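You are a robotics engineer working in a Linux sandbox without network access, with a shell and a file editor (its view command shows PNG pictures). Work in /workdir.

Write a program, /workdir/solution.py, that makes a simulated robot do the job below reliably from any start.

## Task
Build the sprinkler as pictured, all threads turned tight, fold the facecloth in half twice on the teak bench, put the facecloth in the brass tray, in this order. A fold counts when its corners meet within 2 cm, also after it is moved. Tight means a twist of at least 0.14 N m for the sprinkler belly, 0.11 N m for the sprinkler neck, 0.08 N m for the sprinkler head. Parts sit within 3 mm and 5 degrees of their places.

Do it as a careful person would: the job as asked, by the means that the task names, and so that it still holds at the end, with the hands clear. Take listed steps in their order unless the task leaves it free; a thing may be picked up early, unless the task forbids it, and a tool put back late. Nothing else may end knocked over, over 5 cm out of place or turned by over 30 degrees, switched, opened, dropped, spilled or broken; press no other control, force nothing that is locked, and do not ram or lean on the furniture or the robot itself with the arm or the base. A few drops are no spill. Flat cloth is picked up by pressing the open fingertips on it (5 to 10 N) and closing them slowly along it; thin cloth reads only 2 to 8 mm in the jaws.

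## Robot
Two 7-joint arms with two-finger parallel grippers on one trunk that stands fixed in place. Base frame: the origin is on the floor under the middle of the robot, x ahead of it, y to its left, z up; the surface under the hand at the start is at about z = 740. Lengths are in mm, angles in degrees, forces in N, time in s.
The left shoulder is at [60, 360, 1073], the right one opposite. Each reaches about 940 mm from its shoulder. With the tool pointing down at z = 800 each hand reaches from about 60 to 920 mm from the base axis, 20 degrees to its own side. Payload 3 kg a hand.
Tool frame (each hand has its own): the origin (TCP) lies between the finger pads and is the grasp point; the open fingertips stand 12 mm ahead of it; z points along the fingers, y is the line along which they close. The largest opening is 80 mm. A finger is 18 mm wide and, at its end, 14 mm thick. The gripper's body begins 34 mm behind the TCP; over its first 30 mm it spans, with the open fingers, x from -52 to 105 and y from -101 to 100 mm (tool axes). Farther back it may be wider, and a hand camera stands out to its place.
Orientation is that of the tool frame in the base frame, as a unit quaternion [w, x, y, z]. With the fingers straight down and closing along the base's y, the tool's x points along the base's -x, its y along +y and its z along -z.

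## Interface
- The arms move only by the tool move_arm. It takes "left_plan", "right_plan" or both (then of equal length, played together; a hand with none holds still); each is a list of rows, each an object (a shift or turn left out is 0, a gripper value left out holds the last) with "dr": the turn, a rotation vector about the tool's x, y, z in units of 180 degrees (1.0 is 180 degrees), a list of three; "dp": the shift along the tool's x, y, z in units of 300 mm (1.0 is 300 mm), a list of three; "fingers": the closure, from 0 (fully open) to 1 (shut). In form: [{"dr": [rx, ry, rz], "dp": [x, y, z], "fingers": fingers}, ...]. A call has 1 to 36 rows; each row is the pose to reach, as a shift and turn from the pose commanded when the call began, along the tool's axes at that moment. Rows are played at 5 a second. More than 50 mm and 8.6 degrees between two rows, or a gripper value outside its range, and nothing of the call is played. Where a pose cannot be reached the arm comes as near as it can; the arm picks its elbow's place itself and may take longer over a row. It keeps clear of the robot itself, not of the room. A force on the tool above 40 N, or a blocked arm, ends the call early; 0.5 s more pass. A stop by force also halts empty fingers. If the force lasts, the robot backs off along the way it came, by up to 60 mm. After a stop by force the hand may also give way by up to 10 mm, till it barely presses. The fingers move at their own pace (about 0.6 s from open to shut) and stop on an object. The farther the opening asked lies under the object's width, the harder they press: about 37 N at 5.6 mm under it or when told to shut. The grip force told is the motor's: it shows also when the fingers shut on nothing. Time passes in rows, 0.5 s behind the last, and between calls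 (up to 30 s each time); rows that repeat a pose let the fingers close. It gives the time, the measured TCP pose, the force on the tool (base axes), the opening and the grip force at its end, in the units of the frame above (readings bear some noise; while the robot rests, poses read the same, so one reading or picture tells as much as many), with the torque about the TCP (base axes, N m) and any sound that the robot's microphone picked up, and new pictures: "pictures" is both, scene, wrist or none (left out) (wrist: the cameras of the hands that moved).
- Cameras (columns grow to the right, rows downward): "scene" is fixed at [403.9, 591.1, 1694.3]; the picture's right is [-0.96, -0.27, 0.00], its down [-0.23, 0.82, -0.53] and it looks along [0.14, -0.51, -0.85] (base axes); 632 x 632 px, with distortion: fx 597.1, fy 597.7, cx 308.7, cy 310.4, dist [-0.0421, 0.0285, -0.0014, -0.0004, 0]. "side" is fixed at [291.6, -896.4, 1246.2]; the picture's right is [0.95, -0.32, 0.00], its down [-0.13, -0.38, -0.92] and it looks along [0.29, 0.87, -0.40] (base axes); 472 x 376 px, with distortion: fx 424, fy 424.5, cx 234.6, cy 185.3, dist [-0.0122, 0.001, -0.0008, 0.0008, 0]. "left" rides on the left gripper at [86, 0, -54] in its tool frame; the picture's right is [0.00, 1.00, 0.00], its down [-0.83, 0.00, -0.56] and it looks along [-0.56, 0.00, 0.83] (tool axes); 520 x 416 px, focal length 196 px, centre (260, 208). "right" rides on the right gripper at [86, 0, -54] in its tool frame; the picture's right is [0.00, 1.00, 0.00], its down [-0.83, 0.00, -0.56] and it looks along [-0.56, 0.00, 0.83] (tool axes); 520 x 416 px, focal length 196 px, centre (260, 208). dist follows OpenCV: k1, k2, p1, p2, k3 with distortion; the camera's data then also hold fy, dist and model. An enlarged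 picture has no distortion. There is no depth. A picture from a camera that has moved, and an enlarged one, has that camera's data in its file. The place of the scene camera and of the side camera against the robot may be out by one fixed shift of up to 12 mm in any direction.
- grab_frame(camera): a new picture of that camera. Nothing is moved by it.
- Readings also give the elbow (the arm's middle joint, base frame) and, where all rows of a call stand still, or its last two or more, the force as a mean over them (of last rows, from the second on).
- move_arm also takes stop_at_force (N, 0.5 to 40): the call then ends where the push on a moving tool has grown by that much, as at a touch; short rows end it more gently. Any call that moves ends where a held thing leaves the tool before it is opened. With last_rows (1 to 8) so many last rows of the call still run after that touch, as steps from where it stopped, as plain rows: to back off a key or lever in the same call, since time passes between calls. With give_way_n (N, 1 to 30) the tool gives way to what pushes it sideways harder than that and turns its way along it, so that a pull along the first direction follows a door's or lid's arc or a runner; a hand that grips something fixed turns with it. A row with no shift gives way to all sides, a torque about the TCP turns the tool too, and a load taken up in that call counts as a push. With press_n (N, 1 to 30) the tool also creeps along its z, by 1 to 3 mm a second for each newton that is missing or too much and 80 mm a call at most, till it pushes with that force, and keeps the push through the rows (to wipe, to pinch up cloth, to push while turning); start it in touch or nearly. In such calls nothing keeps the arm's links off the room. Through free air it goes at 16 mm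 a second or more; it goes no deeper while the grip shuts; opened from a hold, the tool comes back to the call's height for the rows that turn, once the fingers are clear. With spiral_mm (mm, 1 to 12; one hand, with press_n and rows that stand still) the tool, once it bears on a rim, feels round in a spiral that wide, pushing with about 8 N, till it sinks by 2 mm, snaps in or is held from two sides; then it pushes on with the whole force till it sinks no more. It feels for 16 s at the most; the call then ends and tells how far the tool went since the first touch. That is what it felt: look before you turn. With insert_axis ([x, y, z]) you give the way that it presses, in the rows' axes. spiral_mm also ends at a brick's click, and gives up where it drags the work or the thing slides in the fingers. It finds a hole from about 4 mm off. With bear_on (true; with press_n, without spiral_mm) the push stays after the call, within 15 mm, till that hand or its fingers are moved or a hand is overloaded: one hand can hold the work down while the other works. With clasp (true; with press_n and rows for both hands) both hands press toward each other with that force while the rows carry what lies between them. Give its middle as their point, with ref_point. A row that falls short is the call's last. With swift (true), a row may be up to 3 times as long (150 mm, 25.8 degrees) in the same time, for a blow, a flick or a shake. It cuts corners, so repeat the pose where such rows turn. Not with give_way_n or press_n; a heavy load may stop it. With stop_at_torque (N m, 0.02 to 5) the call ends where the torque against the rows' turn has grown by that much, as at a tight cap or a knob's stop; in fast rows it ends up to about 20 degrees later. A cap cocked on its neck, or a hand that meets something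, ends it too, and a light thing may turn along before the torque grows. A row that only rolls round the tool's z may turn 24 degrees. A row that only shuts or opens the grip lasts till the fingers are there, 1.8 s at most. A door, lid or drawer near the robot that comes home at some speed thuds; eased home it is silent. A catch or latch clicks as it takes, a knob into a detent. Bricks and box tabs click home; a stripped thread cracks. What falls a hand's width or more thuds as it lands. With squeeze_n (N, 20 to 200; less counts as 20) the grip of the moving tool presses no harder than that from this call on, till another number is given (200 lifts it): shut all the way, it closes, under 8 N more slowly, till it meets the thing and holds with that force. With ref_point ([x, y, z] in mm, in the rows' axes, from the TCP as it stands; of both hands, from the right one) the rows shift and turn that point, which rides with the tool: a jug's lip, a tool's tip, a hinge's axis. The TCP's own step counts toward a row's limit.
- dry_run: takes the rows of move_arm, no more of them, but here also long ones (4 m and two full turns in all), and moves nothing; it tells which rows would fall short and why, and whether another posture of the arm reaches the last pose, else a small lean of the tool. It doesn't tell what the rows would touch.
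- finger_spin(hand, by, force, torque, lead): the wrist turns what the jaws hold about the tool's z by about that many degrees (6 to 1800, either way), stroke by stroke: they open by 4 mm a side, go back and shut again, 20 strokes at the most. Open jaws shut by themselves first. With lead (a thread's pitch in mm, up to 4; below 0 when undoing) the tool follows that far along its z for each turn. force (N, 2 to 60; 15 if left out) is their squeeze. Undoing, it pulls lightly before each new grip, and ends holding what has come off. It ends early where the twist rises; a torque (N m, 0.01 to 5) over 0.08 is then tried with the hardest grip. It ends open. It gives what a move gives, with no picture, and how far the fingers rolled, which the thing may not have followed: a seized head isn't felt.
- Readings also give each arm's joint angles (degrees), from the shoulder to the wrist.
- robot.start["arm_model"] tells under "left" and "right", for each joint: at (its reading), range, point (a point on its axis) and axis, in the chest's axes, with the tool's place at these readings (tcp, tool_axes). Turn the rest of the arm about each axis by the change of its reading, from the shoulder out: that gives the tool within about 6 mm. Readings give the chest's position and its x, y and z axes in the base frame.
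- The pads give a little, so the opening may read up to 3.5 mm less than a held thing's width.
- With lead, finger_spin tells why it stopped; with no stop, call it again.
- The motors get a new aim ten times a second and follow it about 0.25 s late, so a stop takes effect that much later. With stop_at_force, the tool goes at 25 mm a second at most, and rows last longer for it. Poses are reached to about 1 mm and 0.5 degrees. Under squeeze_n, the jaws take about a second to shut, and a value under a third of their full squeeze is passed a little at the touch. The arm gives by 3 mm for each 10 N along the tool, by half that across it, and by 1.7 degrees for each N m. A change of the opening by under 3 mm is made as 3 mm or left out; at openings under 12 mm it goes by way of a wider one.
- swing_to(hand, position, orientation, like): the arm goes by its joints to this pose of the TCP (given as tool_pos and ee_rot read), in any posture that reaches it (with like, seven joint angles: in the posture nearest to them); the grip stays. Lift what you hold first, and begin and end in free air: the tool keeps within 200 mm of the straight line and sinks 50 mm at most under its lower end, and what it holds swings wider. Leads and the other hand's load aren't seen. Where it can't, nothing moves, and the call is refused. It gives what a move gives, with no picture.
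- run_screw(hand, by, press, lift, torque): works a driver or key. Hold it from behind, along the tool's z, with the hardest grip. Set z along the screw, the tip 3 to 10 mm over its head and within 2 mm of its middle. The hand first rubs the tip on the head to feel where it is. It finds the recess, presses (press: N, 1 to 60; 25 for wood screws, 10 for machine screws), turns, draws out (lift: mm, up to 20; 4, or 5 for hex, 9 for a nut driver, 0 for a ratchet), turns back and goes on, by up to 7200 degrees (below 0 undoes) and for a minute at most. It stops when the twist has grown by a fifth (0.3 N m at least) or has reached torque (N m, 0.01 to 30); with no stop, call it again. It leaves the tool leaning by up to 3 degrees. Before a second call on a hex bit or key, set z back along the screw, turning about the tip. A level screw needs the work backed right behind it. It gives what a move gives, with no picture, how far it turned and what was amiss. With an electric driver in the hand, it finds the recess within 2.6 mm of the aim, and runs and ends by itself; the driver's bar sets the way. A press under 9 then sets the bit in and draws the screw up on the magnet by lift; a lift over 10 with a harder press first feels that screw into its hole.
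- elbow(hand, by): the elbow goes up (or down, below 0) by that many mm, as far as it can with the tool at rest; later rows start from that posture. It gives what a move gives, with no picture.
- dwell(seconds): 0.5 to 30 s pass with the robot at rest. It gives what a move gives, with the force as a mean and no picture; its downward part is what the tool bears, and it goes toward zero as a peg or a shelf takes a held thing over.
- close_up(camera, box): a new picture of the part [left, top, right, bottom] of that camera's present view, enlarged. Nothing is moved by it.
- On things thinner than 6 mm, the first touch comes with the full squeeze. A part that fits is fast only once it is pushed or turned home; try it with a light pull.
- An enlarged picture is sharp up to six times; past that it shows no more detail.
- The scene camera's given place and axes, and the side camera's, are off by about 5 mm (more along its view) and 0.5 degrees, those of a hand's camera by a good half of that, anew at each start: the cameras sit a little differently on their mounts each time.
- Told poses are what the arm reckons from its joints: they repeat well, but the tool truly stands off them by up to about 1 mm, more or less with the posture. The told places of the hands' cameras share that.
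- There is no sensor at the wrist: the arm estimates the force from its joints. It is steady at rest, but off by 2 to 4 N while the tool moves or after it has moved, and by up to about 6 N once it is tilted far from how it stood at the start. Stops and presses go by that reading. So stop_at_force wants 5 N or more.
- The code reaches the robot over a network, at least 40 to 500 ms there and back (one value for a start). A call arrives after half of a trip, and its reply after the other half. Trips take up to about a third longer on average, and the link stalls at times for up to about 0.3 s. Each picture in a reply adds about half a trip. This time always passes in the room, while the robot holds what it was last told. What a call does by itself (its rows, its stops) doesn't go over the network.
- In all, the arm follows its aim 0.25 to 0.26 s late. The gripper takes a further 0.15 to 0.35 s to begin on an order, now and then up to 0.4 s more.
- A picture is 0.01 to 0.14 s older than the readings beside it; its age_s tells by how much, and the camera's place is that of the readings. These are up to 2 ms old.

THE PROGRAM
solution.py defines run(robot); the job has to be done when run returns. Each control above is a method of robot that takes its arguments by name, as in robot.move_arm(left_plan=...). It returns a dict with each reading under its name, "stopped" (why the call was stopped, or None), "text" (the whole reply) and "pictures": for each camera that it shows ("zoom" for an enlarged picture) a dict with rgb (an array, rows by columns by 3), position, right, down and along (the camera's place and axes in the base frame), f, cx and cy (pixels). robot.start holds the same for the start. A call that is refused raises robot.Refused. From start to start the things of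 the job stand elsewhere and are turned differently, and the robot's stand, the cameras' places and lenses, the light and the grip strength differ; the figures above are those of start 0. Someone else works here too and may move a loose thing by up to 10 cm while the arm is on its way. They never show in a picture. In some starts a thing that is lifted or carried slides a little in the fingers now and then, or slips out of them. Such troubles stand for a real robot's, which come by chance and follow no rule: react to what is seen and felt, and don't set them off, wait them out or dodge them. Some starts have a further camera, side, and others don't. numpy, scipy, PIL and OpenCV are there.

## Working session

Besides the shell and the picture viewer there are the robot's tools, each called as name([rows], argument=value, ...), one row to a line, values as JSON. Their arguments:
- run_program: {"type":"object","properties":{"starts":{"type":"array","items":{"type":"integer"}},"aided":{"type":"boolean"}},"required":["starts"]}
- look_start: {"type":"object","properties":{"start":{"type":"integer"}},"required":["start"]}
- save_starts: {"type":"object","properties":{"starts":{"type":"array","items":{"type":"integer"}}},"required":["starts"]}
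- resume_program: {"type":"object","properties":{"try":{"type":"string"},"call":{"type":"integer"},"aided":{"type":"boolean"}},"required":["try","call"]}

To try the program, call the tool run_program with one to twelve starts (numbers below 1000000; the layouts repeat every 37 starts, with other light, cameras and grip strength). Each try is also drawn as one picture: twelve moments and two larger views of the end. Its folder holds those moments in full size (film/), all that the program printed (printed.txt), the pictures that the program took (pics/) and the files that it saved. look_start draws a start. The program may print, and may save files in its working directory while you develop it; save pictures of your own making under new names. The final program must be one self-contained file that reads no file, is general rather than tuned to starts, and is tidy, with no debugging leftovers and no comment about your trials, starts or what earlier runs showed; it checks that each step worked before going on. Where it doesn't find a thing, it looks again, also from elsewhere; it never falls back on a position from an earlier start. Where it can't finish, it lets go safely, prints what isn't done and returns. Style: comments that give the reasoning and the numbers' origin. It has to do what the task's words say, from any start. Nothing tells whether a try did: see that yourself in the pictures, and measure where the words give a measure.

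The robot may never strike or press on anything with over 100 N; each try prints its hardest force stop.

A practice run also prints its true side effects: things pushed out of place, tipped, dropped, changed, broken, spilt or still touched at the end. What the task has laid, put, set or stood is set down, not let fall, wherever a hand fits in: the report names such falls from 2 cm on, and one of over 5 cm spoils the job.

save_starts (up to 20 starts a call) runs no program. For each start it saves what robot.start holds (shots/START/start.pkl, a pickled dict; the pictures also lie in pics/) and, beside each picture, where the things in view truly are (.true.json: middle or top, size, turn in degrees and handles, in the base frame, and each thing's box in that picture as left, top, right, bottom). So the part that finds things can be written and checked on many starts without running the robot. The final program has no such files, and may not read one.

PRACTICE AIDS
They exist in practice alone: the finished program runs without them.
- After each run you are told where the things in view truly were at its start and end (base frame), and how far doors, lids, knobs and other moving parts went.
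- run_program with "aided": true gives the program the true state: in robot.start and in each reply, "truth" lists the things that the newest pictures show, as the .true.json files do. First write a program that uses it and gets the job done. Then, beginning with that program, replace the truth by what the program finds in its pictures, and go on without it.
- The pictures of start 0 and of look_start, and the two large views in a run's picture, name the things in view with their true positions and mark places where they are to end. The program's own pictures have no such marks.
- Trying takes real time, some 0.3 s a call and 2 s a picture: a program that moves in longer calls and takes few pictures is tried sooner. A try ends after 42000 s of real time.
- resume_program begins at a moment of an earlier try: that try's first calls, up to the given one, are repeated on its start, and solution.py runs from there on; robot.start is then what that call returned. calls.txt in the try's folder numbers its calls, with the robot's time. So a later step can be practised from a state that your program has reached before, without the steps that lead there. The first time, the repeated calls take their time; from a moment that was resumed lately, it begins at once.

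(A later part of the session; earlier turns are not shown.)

```bash
cd /workdir && cat src/60_plan.py src/65_build.py
```

```text
# ---------------------------------------------------------------- planning grips
Grip = namedtuple('Grip', 'pose width opening')
JAW_PLAY = (14.0, 7.0)  # how much wider than a part the jaws come down round it: wished for, least
MARGINS = (12.0, 5.0, 1.5)  # gaps to other things, likewise
LITTLE_DROP = 6.0  # how far over the ground a part may be let go, where the hand gets no lower


def hover_over(part, pose):
    """Where the hand stops for a last look before a grip, and where it turns in along its fingers."""
    depth = ((pose[:3] - part.surface()) @ axes_of(pose)[:, 2]).max()
    hover = backed(pose, max(depth + 25, 45))
    return shifted(hover, UP * 30), hover


def approach(arms, room, part, grip):
    """The left arm's stance at a grip, or None if it cannot get there."""
    lookout, hover = hover_over(part, grip.pose)
    route = room.route(stance(arms, 'left'), lookout, WIDE_OPEN)
    end = route and room.trace(route.end, [hover, grip.pose], room.obstacles())
    return end if end and arms.reaches('left', *route.ways, hover, grip.pose) else None


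def top_grip(part, step, yaw):
    height, width = step.top_grip
    return Grip(pose_at(part.at(height), yaw), width, width + JAW_PLAY[0])


def plan_top_grip(arms, room, part, step):
    """The grip that takes an upright part from straight above, or None."""
    points = room.obstacles(part.shape.name)
    yaws = arm_heading('left', part.centre) + np.arange(UNWOUND, WOUND_UP, 7)
    for margin in MARGINS:
        for yaw in sorted(yaws, key=lambda yaw: abs(yaw - arms.pose('left')[3])):
            grip = top_grip(part, step, yaw)
            if (room.lets_in('left', grip.pose, grip.opening, points, margin)
                    and approach(arms, room, part, grip)):
                return grip
    return None


def clearance(part, pose, opening):
    """How far the hand is over the level that the part would rest on."""
    bottom = part.centre[2] - part.shape.centre_height(part.axis)
    return block_corners(pose, opening)[:, 2].min() - bottom


def grips(part, heights, yaws, pitches):
    """The side grips that neither the part nor the ground is in the way of, each with a cost.

    The part may be a little aside of the pads' middle, or ahead of it, toward the tips.
    """
    surface = part.surface()
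    for height, yaw, pitch, aside, ahead in itertools.product(
            heights, yaws, pitches, (-9, -6, 0, 6, 9), (0, 4, 7, 9)):
        pose = pose_at(part.at(height), yaw, pitch)
        pose[:3] -= axes_of(pose) @ [aside, 0, ahead]
        x, y, z = ((surface - pose[:3]) @ axes_of(pose)).T
        width = 2 * np.abs(y[(np.abs(x) < 10) & (np.abs(z) < 13)]).max(initial=0)
        grip = Grip(pose, width, width + JAW_PLAY[0])
        room_below = clearance(part, pose, grip.opening)
        if (grip.opening <= WIDE_OPEN and room_below > 1 and in_reach('left', pose)
                and block_gap(pose, grip.opening, surface) > 1.5):
            yield grip, 0.0085 * abs(aside) ** 3 + 0.06 * ahead ** 2 - min(room_below, 5)


def cheapest_first(entries):
    return [entry[1:] for entry in sorted(entries, key=lambda entry: entry[0])]


def tippings(part, step):
    """Side grips, each with the pitch that tips the part toward upright; the most useful first.

    The hand's body allows 75 to 100 degrees of pitch just over the bench. A part let go within
    15 degrees of upright rocks onto its bottom; one that is tipped too far for that is laid on
    its side first, and one that stands on its head is at least tipped till it topples.
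    """
    goals = [(0, 0), (8, 4), (15, 10)]  # tilt and cost
    goals += [(76, 28), (85, 30), (92, 34), (100, 40)] * int(part.tilt > 105)
    goals += [(112, 60), (125, 68)] * int(part.tilt > 165)
    on_end = min(part.tilt, 180 - part.tilt) < 8
    yaws = np.arange(-180, 120, 25) if on_end else bearing(part.axis) + np.arange(-360, 361, 180)
    found = []
    for grip, cost in grips(part, step.side_grips, yaws, range(-44, 66, 4)):
        yaw, pitch = grip.pose[3:5]
        for goal, more in goals:
            then = pitch + np.sign(part.axis @ heading(yaw)) * (goal - part.tilt)
            tipped = np.r_[grip.pose[:4], then, 0]
            if goal < part.tilt and -60 <= then <= 70:
                room_below = clearance(part.carried(grip.pose, tipped), tipped, grip.opening)
                if room_below > 1.5 - LITTLE_DROP:
                    more += 0.05 * max(abs(pitch), abs(then)) - min(room_below, 5) + 12 * (room_below < 1.5)
                    found.append((cost + more, grip, then))
    return cheapest_first(found)


def carryings(part):
    """Grips from any side that just carry a hemmed-in part; those square to its axis first."""
    yaws = wrap(bearing(part.axis) + np.arange(0, 360, 15))
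    if part.shape is COLLAR:  # gripped by its faces, it would stick on the finger inside its cup
        yaws = yaws[np.abs(heading(yaws + 90) @ part.axis) < 0.4]
    return cheapest_first(
        (cost + 0.1 * abs(grip.pose[4]) + 0.5 * grip.width, grip, grip.pose[4])
        for grip, cost in grips(part, [part.shape.height / 2], yaws, range(-42, 57, 7)))


def open_spots(room, part):
    """Level places to set a part down at, the most open first."""
    layout = room.layout
    spots = Chart((layout.front + 90, layout.board.centre[1] - 100),
                  (layout.board.centre[0] + 160, layout.wall - 170), 35).points(BENCH).reshape(-1, 3)
    spots = spots[(np.abs(layout.board.outside(spots)) > part.shape.reach + 20)
                  & (layout.tray.outside(spots) > 60)]
    spots[:, 2] = layout.floor(spots)
    taken = np.array([other.centre for other in room.others(part.shape.name)])
    free = norm((spots[:, None] - taken)[..., :2]).min(1)
    stretch = np.abs(norm(spots - SHOULDER['left']) - 560)  # at 560 mm the wrist is freest
    merit = np.minimum(free, 190) - 0.3 * stretch + 0.3 * np.minimum(spots[:, 0] - layout.front, 200)
    return spots[free > 100][np.argsort(-merit[free > 100])]


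def plan_set_down(room, start, part, grip, pitch):
    """A pose at this pitch that sets the part in the hand down in the open, or None."""
    points = room.obstacles(part.shape.name)
    # The wrist pitches best across the arm, and a lying part with its top to the left is the
    # easiest to stand up.
    turns = [-90, 90, -60, 60, -120, 0]
    axis = part.carried(grip.pose, pose_at(grip.pose[:3], 0, pitch)).axis
    if axis[2] < 0.5:
        turns.sort(key=lambda turn: abs(wrap(bearing(axis) + turn - 90)))
    tries = 0
    for spot, turn in itertools.product(open_spots(room, part)[:24:2], turns):
        pose = pose_at(spot, arm_heading('left', spot) + turn, pitch)
        carried = part.carried(grip.pose, pose)
        room_below = clearance(carried, pose, grip.opening)
        drop = 4.5 - room_below if room_below < 1.5 else 0  # it is felt for down to 3 mm lower
        pose[:3] += spot + UP * (part.shape.centre_height(carried.axis) + drop) - carried.centre
        if room.lets_in('left', pose, grip.opening, points, MARGINS[0]):
            route = room.route(start, shifted(pose, UP * 20), grip.width, part)
            if route and room.trace(route.end, [pose, backed(pose, 55)], points):
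                return pose
            tries += 1
            if tries > 10:
                break
    return None


def plan_move(arms, room, part, choices):
    """The first of these grips and pitches that there is room for, with a pose to set down from."""
    points = room.obstacles(part.shape.name)
    failed = []
    for play, (grip, pitch) in itertools.product(JAW_PLAY, choices):
        grip = grip._replace(opening=grip.width + play)
        # Where the arm cannot make a grip, it cannot make one a few degrees from it either.
        angles = np.r_[grip.pose[3:5], pitch]
        if (any(np.abs(angles - other).max() < 7 for other in failed)
                or not room.lets_in('left', grip.pose, grip.opening, points, MARGINS[-1])):
            continue
        start = approach(arms, room, part, grip)
        place = plan_set_down(room, start, part, grip, pitch) if start else None
        if place is not None:
            return grip, place
        failed.append(angles)
    return None


# ---------------------------------------------------------------- building the sprinkler
STROKE = WOUND_UP - UNWOUND - 5
# The foot is loose on the board. A light push keeps it still while a thread runs in. It then
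# slips round at about 0.013 N m for each newton, so the push sets the twist and also limits it.
LIGHT_PUSH, FIRM_PUSHES = 7, (15, 18, 21, 24)
# A part finds its seat from about 1.2 mm off, so these aims leave no gap between them.
NUDGES = [np.zeros(3)] + [heading(angle) * reach for reach, count in ((1.4, 6), (2.8, 12))
                          for angle in np.arange(count) * 360 / count]
STAND_ASIDE = pose_at((450, -450, OVER_ALL))  # where the right hand waits
CROWDED = 125  # nearer to the foot than this, the hand's body may not fit in beside the stack


class Builder:
    """Builds the sprinkler on its foot with the left hand."""

    def __init__(self, arms, eyes):
        self.arms, self.eyes = arms, eyes
        self.scout = Scout(arms, eyes)
        self.built = 0  # steps that are done
        self.started = False  # whether the next step's part has got onto its seat
        self.held = None  # the part in the hand as it lay when it was taken, and the grip

    @property
    def room(self):
        return self.scout.room

    def build(self):
        """Returns whether the sprinkler is complete."""
        mishaps = []  # how many steps were done at each
        while mishaps.count(self.built) < 8:
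            try:
                self.free_the_hand()
                self.arms.rise('right', OVER_ALL)
                self.arms.move('right', STAND_ASIDE)
                self.scout.survey(self.built, self.started, len(mishaps))
                while self.built < len(STEPS):
                    self.add(STEPS[self.built])
                self.arms.rise('left', OVER_ALL)
                return True
            except Mishap as mishap:
                print(f'Sprinkler: {mishap}.')
                mishaps.append(self.built)
        return False

    def add(self, step):
        if self.started:
            part = self.on_its_seat(step)
            self.take(part, top_grip(part, step, arm_heading('left', part.centre) + WOUND_UP))
        else:
            if self.built < 3:
                self.clear_round_the_foot()
            self.take(*self.ready(step))
            self.insert(step)
        if step.thread:
            self.screw(step)
        else:
            self.arms.roll('left', 20, press_n=LIGHT_PUSH)  # a little turn lets it slip home
        self.let_go()
        part = self.on_its_seat(step)
        if abs(part.at(0)[2] - BOARD_TOP - step.seat) > 2.5 or part.tilt > 4:
            raise Mishap(f'the {step.shape.name} is not home')
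        self.built, self.started = self.built + 1, False

    def on_its_seat(self, step):
        part = self.scout.inspect(self.built)
        if part is None:
            self.started = False
            raise Mishap(f'the {step.shape.name} is not on its seat')
        return part

    def ready(self, step):
        """Gets a part to stand upright where it can be taken from above. Returns it and that grip."""
        name = step.shape.name
        for _ in range(7):
            part = self.scout.study(name)
            grip = plan_top_grip(self.arms, self.room, part, step) if part.tilt < 6 else None
            if grip:
                return part, grip
            if not self.shift(part, step):  # clear the nearest neighbour away
                gaps = {other.shape.name: norm(other.surface() - part.centre).min() for other in self.room.others(name)}
                near = sorted((other for other in gaps if other != 'foot' and gaps[other] < CROWDED), key=gaps.get)
                if not any(self.shift(self.scout.study(other)) for other in near):
                    raise Mishap(f'there was no way to take the {name}')
        raise Mishap(f'the {name} would not stand up')

    def shift(self, part, step=None):
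        """Sets a part down in the open; for a step, nearer upright. Returns whether there was a way."""
        plan = (step and part.tilt >= 6 and plan_move(self.arms, self.room, part, tippings(part, step))
                or plan_move(self.arms, self.room, part, carryings(part)))
        log('  move', plan)
        if plan:
            self.take(part, plan[0])
            self.set_down(plan[1])
        return bool(plan)

    def clear_round_the_foot(self):
        """Moves the last parts off, where the hand could not get at them beside the tall neck."""
        for step in STEPS[3:]:
            part = self.room.parts.get(step.shape.name)
            if part and norm((part.centre - self.room.parts['foot'].centre)[:2]) < CROWDED:
                self.shift(self.scout.study(step.shape.name), step)

    def take(self, part, grip):
        """Grips a part, if it is still where it was seen."""
        arms, name, pose = self.arms, part.shape.name, grip.pose
        lookout, hover = hover_over(part, pose)
        travel(arms, self.room, 'left', lookout, WIDE_OPEN)
        view = self.eyes.closer('left', part.envelope(8))
        again = align([view], part, (1, 1, 0.5, 1), windows=(1.5, 1, 0.7))
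        log('  check', name, again.centre - part.centre, edge_support([view], again))
        if edge_support([view], again) < 0.3 or norm(again.centre - part.centre) > 2.5:
            raise Mishap(f'the {name} has moved')
        arms.grip(['left'], grip.opening)
        if arms.feel('left', hover, pose) and norm((arms.pose('left') - pose)[:3]) > 2.5:
            raise Mishap(f'the hand touched something on its way to the {name}')
        arms.grip(['left'], 0)
        self.held = (part, grip._replace(pose=arms.pose('left')))
        log('  took', name, arms.width('left'), grip.width, (arms.pose('left') - pose))
        self.check_hold()

    def check_hold(self):
        part, grip = self.held
        # A part gripped askew, or at a flange, may go over onto a narrower piece.
        if not grip.width / 2 < self.arms.width('left') < grip.width + 5:
            raise Mishap(f'the {part.shape.name} is not properly in the hand')

    def load(self):
        part, grip = self.held
        return part.carried(grip.pose, self.arms.pose('left'))

    def set_down(self, place):
        arms = self.arms
        travel(arms, self.room, 'left', shifted(place, UP * 20), load=self.load())
        self.check_hold()
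        arms.feel('left', shifted(place, -UP * 3), stride=2)
        log('  set down', arms.pose('left') - place, arms.width('left'))
        arms.move('left', shifted(arms.pose('left'), UP * 1.0))
        part = self.load()
        self.room.parts[part.shape.name] = part
        self.let_go()

    def let_go(self):
        """Takes the push off, opens the jaws just enough, and draws them back off the part."""
        arms = self.arms
        arms.ease('left')
        if self.held:
            arms.open_slowly(['left'], max(self.held[1].opening, arms.width('left') + JAW_PLAY[-1]), 4)
        self.held = None
        pose = arms.pose('left')
        arms.move('left', backed(pose, 15), backed(pose, 55), stride=15)

    def free_the_hand(self):
        """After a mishap: sets down what is still held, and backs off."""
        arms = self.arms
        if self.held and not self.started and arms.width('left') > 4:
            grip = Grip(arms.pose('left'), arms.width('left'), arms.width('left') + JAW_PLAY[0])
            self.held = (self.load(), grip)
            place = plan_set_down(self.room, stance(arms, 'left'), *self.held, grip.pose[4])
            if place is None:
                raise Mishap('there was no room to set the part down')
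            self.set_down(place)
        elif self.held or arms.pose('left')[2] < 1000:
            self.let_go()

    def foot_of_load(self, step):
        """Where the bottom of the upright part in the hand is, counted from the TCP."""
        pose = self.arms.pose('left')
        fingers = axes_of(pose)[:, 2]
        meant = Part(step.shape, pose[:3] + fingers * (step.top_grip[0] - step.shape.height / 2), -fingers)
        views = [self.eyes.closer('left', meant.envelope(14))]
        # It may have slid toward the tips.
        fits = [align(views, Part(step.shape, meant.centre + fingers * slid, -fingers),
                      (0.7, 0.7, 3, 2), windows=(4, 3, 2, 1.5, 1, 0.7)) for slid in (0, 5, 10, 15)]
        part = max(fits, key=lambda fit: edge_support(views, fit))
        log('  in hand', part.at(0) - meant.at(0), part.tilt, edge_support(views, part))
        if (edge_support(views, part) < SURE or part.tilt > 4
                or norm((part.centre - meant.centre)[:2]) > 3):
            raise Mishap(f'the {step.shape.name} has slipped askew in the hand')
        return part.at(0) - pose[:3]

    def insert(self, step):
        """Carries the held part over the stack and lowers it onto its seat."""
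        arms, room, name = self.arms, self.room, step.shape.name
        stack = room.parts['foot']
        over = stack.at(stack.shape.height + step.top_grip[0] + 22)
        yaw = arm_heading('left', over) + WOUND_UP
        travel(arms, room, 'left', pose_at(over, yaw - 180), load=self.load())
        views = [self.eyes.closer('left', stack.envelope(10))]
        arms.move('left', pose_at(over, yaw))
        views.append(self.eyes.closer('left', stack.envelope(10)))
        self.check_hold()
        stack = self.scout.locate_stack(views, self.built)
        offset = self.foot_of_load(step)
        seat = stack.at(step.seat + step.run)
        for nudge in NUDGES:
            aim = pose_at(seat + nudge - offset, yaw)
            clear = stack.at(stack.shape.height + 5)[2] - offset[2]
            arms.settle('left', at_height(aim, clear))
            arms.feel('left', shifted(aim, -UP * 4), stride=2)
            log('  inserted', name, nudge[:2], arms.pose('left') - aim, arms.reply['left_contact_force'])
            if arms.pose('left')[2] < aim[2] + 2.5:
                break
            arms.move('left', at_height(arms.pose('left'), clear + 10))
            self.check_hold()
            again = self.foot_of_load(step)
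            if abs(again[2] - offset[2]) > 2.5:  # it has slid since
                offset = again
        else:
            raise Mishap(f'the {name} did not go in')
        arms.ease('left')
        self.started = True
        del room.parts[name]
        room.parts['foot'] = stack_at(stack.centre, self.built + 1)

    def twist(self, **options):
        """Turns on in short steps and returns the mean torque, whose error changes with each move."""
        readings = []
        for _ in range(6):
            self.arms.roll('left', 7, **options)
            readings.append(self.arms.reply['left_ft_torque'][2])
        log('    twist', options, np.mean(readings), readings, self.arms.pose('left')[2], self.arms.width('left'))
        return np.mean(readings)

    def wind_back(self, pose, width):
        """Opens the jaws round the part and turns them back for the next stroke."""
        arms = self.arms
        arms.ease('left')
        arms.grip(['left'], width + 16)
        # The pads may have slid down to a wider piece, which they would rub on their way round.
        arms.move('left', np.r_[pose[:3] + UP * 2, arms.pose('left')[3], 0, 0])
        arms.roll('left', arms.pose('left')[3] - pose[3])
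        arms.move('left', pose)

    def screw(self, step):
        """Turns the held part in, stroke by stroke, till it bears the twist that the task asks for."""
        arms, thread, width = self.arms, step.thread, step.top_grip[1]
        home = at_height(arms.pose('left'), BOARD_TOP + step.seat + step.top_grip[0])
        strokes = int(np.ceil(thread.turns * 360 / STROKE))
        for left in range(strokes)[::-1]:
            arms.roll('left', STROKE, press_n=LIGHT_PUSH)
            log('    stroke', arms.pose('left') - home, arms.width('left'), arms.reply['left_ft_torque'][2])
            self.wind_back(shifted(home, UP * step.run * left / strokes), width)
            if left:
                arms.grip(['left'], 0)
                self.check_hold()
        # What the torque reads with nothing in the jaws, over the same stretch of the turn.
        idle = np.mean([self.twist(), self.twist()])
        for push in FIRM_PUSHES:
            self.wind_back(home, width)
            arms.grip(['left'], 0)
            self.check_hold()
            for _ in range(3):
                if self.twist(press_n=push) - idle > thread.twist:
                    return
                if arms.pose('left')[2] < home[2] - 5:  # the pads have slid down the part
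                    break
        raise Mishap(f'the {step.shape.name} did not come tight')
```

```bash
cd /workdir && cat src/70_cloth.py && sed -n 1,280p src/75_fold.py
```

```text
# ---------------------------------------------------------------- the facecloth in pictures
CLOTH_LONG, CLOTH_SHORT, CLOTH_THICK = 397.0, 280.0, 5.0  # measured from pictures
HEM_HUE = np.array([-0.22, 0.33])

Corner = namedtuple('Corner', 'tip way clear')  # `way` is the bearing that the tip points along


def cloth_measure(view):
    """Above 0 on the cloth, pink or white; below 0 on teak, brass, the floor and the green table."""
    red, blue = tint(view).transpose(2, 0, 1)
    return np.clip(np.minimum(blue - 0.22 - 0.55 * np.maximum(red + 0.1, 0), red + 0.36) / 0.035, -1, 1)


def pink_measure(view):
    """Above 0 on the pink alone, even against the red floor; 0 where glare leaves no hue."""
    red, blue = view.hue.transpose(2, 0, 1)
    pink = np.clip(np.minimum(red + blue - 0.28, 2 * blue + 0.25) / 0.12, -1, 1)
    return np.where(view.rgb[..., 0] > 250, np.maximum(pink, 0), pink)


def largest_patch(mask):
    labels = ndimage.label(ndimage.binary_opening(mask, iterations=2))[0]
    return labels == np.bincount(labels.ravel(), minlength=2)[1:].argmax() + 1


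def wedge(first, last, size):
    """Weights, on a grid of 1.5 mm, just inside and just outside the angle between two bearings."""
    near = Chart([-45] * 2, [46] * 2, 1.5).points(0.0)
    outside = (near @ np.transpose([heading(first - 90), heading(last + 90)])).max(-1)
    weight = np.abs(outside) * np.exp(-0.5 * ((outside / 3.5) ** 2 + (norm(near) / size) ** 2))
    return [np.float32(part / part.sum()) for part in (weight * (outside < 0), weight * (outside > 0))]


def find_corner(view, chart, allowed, ways, white=0.0):
    """The clearest right angle in the outline of cloth that lies flat on the bench.

    `white` is the weight given to a white hem in the corner: a fold can look like a corner too.
    """
    level = BENCH + CLOTH_THICK / 2
    drawn = chart.draw([view], cloth_measure, level)
    hem = chart.draw([view], lambda view: likeness(tint(view), HEM_HUE), level)
    corners = []
    for way in ways:
        inner, outer = wedge(way + 135, way + 225, 22)
        clear = cv2.filter2D(drawn, -1, (inner - outer) / 2)
        score = allowed * (clear + white * cv2.filter2D(hem, -1, inner)) / (1 + white / 2)
        i, j = np.unravel_index(score.argmax(), score.shape)
        corners.append(Corner(np.array([chart.x[i], chart.y[j], BENCH]), way, score[i, j]))
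    return max(corners, key=lambda corner: corner.clear)


class Edge:
    """A straight edge on the bench, with axes along it, across it to its right, and up."""

    def __init__(self, start, end):
        self.start, self.length = at_height(start, BENCH), norm((end - start)[:2])
        self.yaw = bearing(end - start)
        self.axes = np.array([heading(self.yaw), heading(self.yaw - 90), UP])

    def at(self, along, across, height=0.0):
        return self.start + np.stack(np.broadcast_arrays(along, across, height), -1) @ self.axes


def stripe_shown(view, corner):
    """How much white shows in the middle of the long edge that runs off to a corner's left.

    The stripe ends there, unless another part of the cloth lies over it.
    """
    edge = Edge(corner.tip, corner.tip + heading(corner.way + 135))
    pixels = view.project(edge.at(*np.mgrid[155:235, -45:-2], CLOTH_THICK))
    return (sample(np.float32(likeness(tint(view), HEM_HUE)), pixels) * view.shows(pixels)).mean()


def measure_piece(view, edge, length, width, height):
    """The four corners of the folded cloth that lies along an edge, if it fills them and is smooth.

    The corners come as (along, across): both on the edge's own side, then both on the other.
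    """
    along, across = np.mgrid[-50:length + 50:1.0, -50:width + 50:1.0]
    pixels = view.project(edge.at(along, across, height))
    cloth = sample(np.float32(cloth_measure(view)), pixels) * view.shows(pixels) > 0
    # Past the bench's edge the robot's grey foot may show; it has the hem's hue but is darker.
    red = sample(view.rgb[..., 0].copy(), pixels)
    cloth = largest_patch(cloth & (red > 0.62 * np.percentile(red * cloth, 80)))
    check(cloth.sum() > length * width / 2, 'it was not where it had been laid')
    cells = np.c_[along[cloth], across[cloth]]
    corners = []
    for way in np.array([(-1, -1), (1, -1), (-1, 1), (1, 1)]):
        # Each corner is where the two edges near it meet; its very tip may be round.
        outward = cells * way
        near = outward[(outward > outward[outward.sum(1).argmax()] - 45).all(1)]
        corners.append(np.percentile(near, 99, axis=0) * way)
    corners = np.array(corners)
    # Over a smooth top the shading changes by under 3 % in a mm; at a flap's edge, by over 6 %.
    # The white stripe across the cloth's middle is left out.
    shading = np.hypot(*np.gradient(cv2.GaussianBlur(sample(view.light, pixels), (0, 0), 1.5)))
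    inside = ndimage.distance_transform_edt(ndimage.binary_fill_holes(cloth)) > 35
    rough = np.percentile(shading[inside & (np.abs(along - CLOTH_LONG / 2) > 30)], 99)
    full = len(cells) / cv2.contourArea(np.float32(corners[[0, 1, 3, 2]]))
    log('  piece', corners, full, 'L', corners[[1, 3], 0] - corners[[0, 2], 0], 'W', corners[2:, 1] - corners[:2, 1], 'rough', rough * 100)
    probe('piece', edge)
    check(full > 0.93 and rough < 0.045, 'a part of it had turned over')
    return corners


# ---------------------------------------------------------------- folding the facecloth
# Every pinch is made at a corner that lies flat on the bench. Drawn along by one corner, the cloth
# trails the opposite one. Spread between those two and laid down, it shows the other two. Spread
# by a long edge and laid down, it has the other long edge straight; taken up by that, it is laid
# down again and folded back on itself. The right hand alone makes the second fold.
PARK = {hand: pose_at(SHOULDER[hand] + [530, 0, 20]) for hand in HANDS}
STRIP_YAW, TRAIL_YAW = -20.0, -35.0  # slanted, so that the right arm reaches past the left hand
REACH = (350.0, 770.0)  # from shoulder to wrist, with 30 mm to spare at the elbow's two ends
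# A pinch: the jaws' opening, how far in from the edge it is made, its tilt and push, and the
# widths that the jaws then read. The inner finger stands on the cloth; the tilt brings the outer
# one down beside it, where it pushes the edges of all layers up. With both fingers on the cloth
# and close together, only the top layer is gathered.
Pinch = namedtuple('Pinch', 'opening inset tilt push least most')
TOPMOST = Pinch(40, 0, 0, 7, 1.5, 30)
LOOSE = Pinch(50, 21, 3, 8, 3.3, 28)
SINGLE = Pinch(44, 18, 3, 8, 3.3, 9)
FROM_CORNER = 14.0  # along the edge; the 18 mm finger then stands fully on the cloth
NEAR_FINGER, FAR_FINGER = 1, -1  # of the right hand, as it stands across the folded cloth


class Scoop:
    """A grasp of all layers at the end of the folded cloth that does not shift them on each other.

    The inner fingertip stands still on the pile. The outer finger slides along the bench and turns
    the end up against it; to keep that finger down, the hand tilts as the jaws begin to close.
    """
    ACROSS = 24.0  # from the open edge: the nearer to the corners, the better they stay together

    def __init__(self, layers, opening, least, most):
        self.least, self.most = least, most  # what the jaws then read
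        self.pile = 4 * layers + 0.5  # a layer is about 4 mm thick under a finger
        self.inset = opening - 5  # of the inner fingertip; the outer one starts beside the edge
        self.openings = np.linspace(opening, self.pile + 0.5, int((opening - self.pile - 0.5) / 3.5) + 1)
        self.tilts = np.degrees(np.arcsin(self.pile / (np.maximum(self.openings, 0.6 * opening) + 14)))

    def pose(self, edge, along, height, finger, step=-1, tilt=None):
        """The pose that has this fingertip there at a step of the closing, tilted as then or as given."""
        pose = pose_at((0, 0, 0), edge.yaw + 90, 0, finger * (self.tilts[step] if tilt is None else tilt))
        tip = axes_of(pose) @ [0, finger * self.openings[step] / 2, 12]
        return shifted(pose, edge.at(along, self.ACROSS, height) - tip)

    def poses(self, edge, along, height, finger, tilt=None):
        return np.array([self.pose(edge, along, height, finger, step, tilt) for step in range(len(self.openings))])


# A layer reads about 3.7 mm in the jaws, and up to half as much again if it is doubled there.
DOUBLE, FOURFOLD = Scoop(2, 50, 7, 14), Scoop(4, 66, 11, 24)
TUNE = dict(land=34, aside=-6, high=22, tilt=0.0, drop=14, swing=9, along=-8, near=26, far=40)
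LOOKOUT = np.array([450.0, 400.0, 1090.0])  # from here the left camera sees over the sprinkler to the pad
ELBOW_OUT = [-79, 47, 92, 137, -60, 71, -18]  # a posture of the right arm, over the pad


def leaned(hand, pose, least=0, level=False):
    """The pose, leant toward the shoulder, or away from it, as far as the arm needs to reach it.

    If the fingertips are to stay level with each other, it is leant about their line only.
    """
    away = heading(arm_heading(hand, pose) - pose[3])
    way = np.r_[0, 0, 0, 0, -np.sign(away[0]), 0] if level else np.r_[0, 0, 0, 0, -away[0], away[1]]
    leanings = [pose + lean * way for lean in sorted(range(-20, 26 if level else 32, 2), key=lambda lean: abs(lean - least))]
    stretches = np.array([norm(backed(leaning, WRIST_BACK)[:3] - SHOULDER[hand]) for leaning in leanings])
    return leanings[np.abs(stretches - stretches.clip(*REACH)).argmin()]


class Folder:
    """Folds the facecloth twice between the tray and the bench's right end, and lays it in the tray."""

    def __init__(self, arms, eyes, room):
        self.arms, self.eyes, self.room = arms, eyes, room
        self.front, self.end = room.layout.front, room.layout.wall - BENCH_LENGTH
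        self.calibrated = False
        self.attempt = 0
        self.free_corner = (np.zeros(3), np.inf)  # about where, and within what, a single corner lies
        self.hang = np.ones(2)  # how far the cloth hangs from each hand, as a share of what it should

    def fold(self):
        """Returns whether the cloth lies folded in the tray. After a mishap it starts afresh."""
        for self.attempt in range(24):
            try:
                probe('done', (self, self.put_in_tray(self.fold_across(self.fold_lengthwise(self.spread_out())))))
                return True
            except Mishap as mishap:
                print(f'Facecloth: {mishap}.')
        return False

    def spread_out(self):
        """Gets the cloth from any state to hang from both hands by a long edge. Returns their span."""
        self.let_go()
        if not self.calibrated:
            self.calibrate()
        self.find_tray()
        for _ in range(3):
            if self.draw_out():
                break
        else:
            raise Mishap('no corner came free')
        self.take_diagonal()
        return self.take_long_edge()

    def holds(self, hand):
        return TOPMOST.least < self.arms.width(hand) < TOPMOST.most - 2

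    def go(self, hand, pose, opening=None):
        travel(self.arms, self.room, hand, pose, opening)

    def calibrate(self):
        """Measures how the right camera sits on its hand, with the sprinkler as the mark."""
        stack = self.room.parts['foot']
        spot = at_height(stack.centre + [-60, -260, 0], 1060)
        views = []
        for turn in (-25, 25):
            self.go('right', pose_at(spot, bearing(stack.centre - spot) + turn), WIDE_OPEN)
            views.append(self.eyes.closer('right', stack.envelope(18)))
        mount = np.zeros(6)
        align(views, stack, (0, 0, 0, 0), (12, 8, 6, 4, 3, 2, 1.5, 1, 0.7, 0.7), mount)
        log('  mount right', mount[:3], np.degrees(mount[3:]), edge_support(views, stack))
        if edge_support(views, stack) > SURE:  # else the told place, some 3 mm off, has to do
            self.eyes.mount['right'] = mount
        self.calibrated = True

    def pinch(self, hand, pose, inward, pinch):
        """Presses the open fingertips on the cloth and closes them. Returns whether they hold it.

        `pose` stands on the cloth's edge; `inward` is the bearing from there into the cloth.
        """
        arms, inward = self.arms, heading(inward)
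        side = np.sign(axes_of(pose)[:, 1] @ inward)
        pose = at_height(pose, BENCH + 16) + np.r_[pinch.inset * inward, 0, 0, side * pinch.tilt]
        pose = leaned(hand, pose, level=True)
        # The tray is light: a finger that hooks its rim would drag it away.
        tips = pose[:3] + np.linspace(-1, 1, 9)[:, None] * (pinch.opening / 2 + 14) * inward
        check(np.abs(self.room.layout.tray.outside(tips)).min() > 12, "it lies too near the tray's rim")
        arms.move(hand, at_height(pose, BENCH + 80), opening=pinch.opening)
        arms.feel(hand, shifted(pose, UP * pinch.opening / 2 * np.sin(np.radians(pinch.tilt))))
        arms.grip([hand], pinch.opening, press_n=pinch.push)
        pressed = arms.pose(hand)[2] - BENCH
        for _ in range(3):  # a fold that shifts between the jaws ends the call early
            width = min(arms.width(hand), pinch.opening)
            openings = np.r_[np.linspace(width, 0, int(width / 5) + 1), [0] * 4]
            if arms.play({hand: [{'fingers': closure(opening)} for opening in openings]}, press_n=pinch.push):
                break
        log('  pinched', hand, pinch.opening, 'z', pressed, arms.pose(hand)[2] - BENCH, 'w', arms.width(hand), 'lean', pose[4])
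        if pinch.least < arms.width(hand) < pinch.most:
            return True
        self.release([hand], pinch.opening)
        return False

    def release(self, hands, opening):
        """Opens the jaws slowly, and rises slowly till the cloth has slid off the fingers."""
        arms = self.arms
        arms.open_slowly(hands, opening, 7)
        arms.glide({hand: [shifted(arms.pose(hand), UP * rise) for rise in (35, 110)] for hand in hands}, stride=15)

    def let_go(self):
        """Sets down what the hands hold, and parks the left one."""
        arms = self.arms
        self.hang[:] = 1
        holding = [hand for hand in HANDS if self.holds(hand)]
        if holding:
            arms.glide({hand: [at_height(arms.pose(hand), min(arms.pose(hand)[2], BENCH + 60))] for hand in holding},
                       stride=15)
            self.release(holding, 48)
        for hand, aside in (('right', -60), ('left', 60)):  # up and apart, as far as they get
            pose = shifted(arms.pose(hand), [0, aside * (arms.pose(hand)[2] < 1000), 0])
            arms.glide({hand: [leaned(hand, at_height(pose, max(pose[2], BENCH + 200)))]})
        self.park_left()

    def park_left(self):
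        # Dodging the right arm, the left elbow may have sunk; drawn back so, it would meet the wall.
        self.arms.raise_elbow('left')
        self.go('left', PARK['left'], WIDE_OPEN)
        straighten(self.arms, self.room, 'left', 25)

    def strip_edge(self):
        """Where the open edge of the first fold is to lie: as far left as the tray lets it."""
        start = np.array([max(self.front + 75, 395), 0, 0])  # nearer, the right arm is too bent
        edge = Edge(start, start + heading(STRIP_YAW))
        past = ((self.room.layout.tray.corners() - edge.start) @ edge.axes[1]).max() + 42
        start = edge.start + [0, past / edge.axes[1, 1], 0]
        return Edge(start, start + CLOTH_LONG * edge.axes[0])

    def trail_line(self):
        """The line that the cloth is drawn along: its sides then stay off the tray."""
        edge = self.strip_edge()
        start = edge.at(0, 45 + max(110 - self.room.layout.tray.outside(edge.at(0, 45)), 0))
        return Edge(start, start + 420 * heading(TRAIL_YAW))

    def corner_near(self, hand, spot, reach, ways):
        square = Oblong(spot, 0, (2 * reach + 80,) * 2)
        chart = Chart(spot - reach - 45, spot + reach + 45, 1.5)
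        return find_corner(self.eyes.closer(hand, square.corners()), chart,
                           norm(chart.points(BENCH) - spot) < reach, ways)

    def take_corner(self, hand, corner, yaws):
        """Pinches a corner, closing square to one of its edges. Returns it, or None.

        Of the four yaws that do so, each try takes the one nearest to its entry in `yaws`.
        """
        for wished in yaws:
            yaw = wished + (corner.way + 90 - wished) % 90 - 45
            self.arms.move(hand, leaned(hand, pose_at(corner.tip + UP * 100, yaw), level=True), opening=WIDE_OPEN)
            corner = self.corner_near(hand, corner.tip, 30, corner.way + np.arange(-21, 22, 3))
            probe('corner', corner)
            if corner.clear < 0.5:
                return None
            inward, along = sorted(corner.way + np.array([135, 225]), key=lambda way: abs(heading(way) @ heading(yaw)))
            yaw += (inward - yaw) % 180 - 90
            if self.pinch(hand, pose_at(corner.tip + FROM_CORNER * heading(along), yaw), inward, LOOSE):
                return corner
        return None

    def find_heap(self):
        """Looks at the cloth from above. Returns the picture, a chart, and on that the cloth and
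        the places where the jaws can come down."""
        straighten(self.arms, self.room, 'right', 25)  # drawing the cloth out winds it up by much
        aside = heading(137 * self.attempt) * min(15 * self.attempt, 30)
        self.go('right', pose_at(np.array([self.front + 300, self.end + 230, 1100]) + aside, pitch=15), WIDE_OPEN)
        view = self.eyes.whole('right')
        chart = Chart((self.front - 40, self.end - 150), (self.front + 640, self.end + 720), 1.5)
        points = chart.points(BENCH)
        heap = largest_patch(chart.draw([view], pink_measure, BENCH + 10) > 0.2)
        check(heap.sum() > 3000, 'the cloth was not seen')
        # The jaws must come down within reach, on the bench or in the tray, not astride its rim.
        out = norm(points - at_height(SHOULDER['right'], BENCH))
        level = np.abs(self.room.layout.tray.outside(points)) > 40
        return view, chart, heap, level & (points[..., 0] > self.front + 25) & (290 < out) & (out < 800)

    def pick_up(self):
        """Lifts the cloth by a corner, and returns that; or else by its top layer, so that it falls open."""
        view, chart, heap, level = self.find_heap()
        points = chart.points(BENCH)
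        (spot, reach), self.free_corner = self.free_corner, (np.zeros(3), 0)
        if spot is None:  # the end that trailed
            spot = points[heap][(points[heap] @ heading(TRAIL_YAW)).argmin()]
        near_pink = ndimage.distance_transform_edt(~heap) * chart.step < 45  # the hem is not pink
        corner = find_corner(view, chart, level & near_pink & (norm(points - spot) < reach),
                             range(-180, 180, 6), white=0.5 * np.isinf(reach))
        log('  heap', heap.sum(), corner.tip, corner.way, corner.clear, 'reach', reach)
        if corner.clear > 0.6:
            # With its camera outside the corner, the hand has its body over the least cloth.
            yaw = np.clip(wrap(corner.way + 180 - 45) + 45, -40, 130)
            self.go('right', leaned('right', pose_at(corner.tip + UP * 170, yaw)))
            corner = self.take_corner('right', corner, (yaw, yaw + 90 * np.sign(45.5 - yaw)))
        else:
            corner = None
        if not corner:
            self.take_top_layer(chart, heap, level)
        # Rising over the heap's middle takes the cloth up without dragging it about.
        pose = self.arms.pose('right')
        over = [leaned('right', pose_at(at_height((points[heap].mean(0) + pose[:3]) / 2, z), pose[3]))
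                for z in (1000, 1180, 1260)]
        self.arms.move('right', *over, stride=25)
        return corner

    def take_top_layer(self, chart, heap, level):
        points, depth = chart.points(BENCH), ndimage.distance_transform_edt(heap) * level * chart.step
        # Held off its middle, the cloth hangs with one corner lower than the rest.
        inner = points[depth >= min(32, 0.8 * depth.max())]
        for k, opening in enumerate((40, 40, 50, 60)):
            spot = inner[(inner @ heading(TRAIL_YAW + 180 + 40 * ((self.attempt + k + 1) % 3 - 1))).argmax()]
            yaw = 70 - 45 * ((self.attempt + k) % 3)
            self.go('right', leaned('right', pose_at(spot + UP * 170, yaw)))
            if self.pinch('right', pose_at(spot, yaw), yaw + 90, TOPMOST._replace(opening=opening)):
                return
        raise Mishap('the pinches missed it')

    def draw_out(self):
        """Takes the cloth up and draws it down along the trail line. Returns whether it is held by a corner."""
        arms, line = self.arms, self.trail_line()
        corner = self.pick_up()
        # With the held corner pointing the way, the opposite one hangs behind and comes down flat.
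        yaw = np.clip(wrap(arms.pose('right')[3] + line.yaw + 10 - corner.way - 40) + 40, -85, 170) if corner else 55
        arms.move('right', pose_at(line.at(-130, 0, 520), yaw), stride=25, turn=6)
        # That corner hangs some 460 mm down. It touches at a slant and is drawn on, lest it tuck under.
        arms.move('right', *[leaned('right', pose_at(line.at(along, 0, height), yaw)) for along, height in (
            (-110, 490), (60, 415), (230, 330), (350, 250), (410, 190))], stride=20)
        check(self.holds('right'), 'it slipped from the hand')
        if not corner:
```

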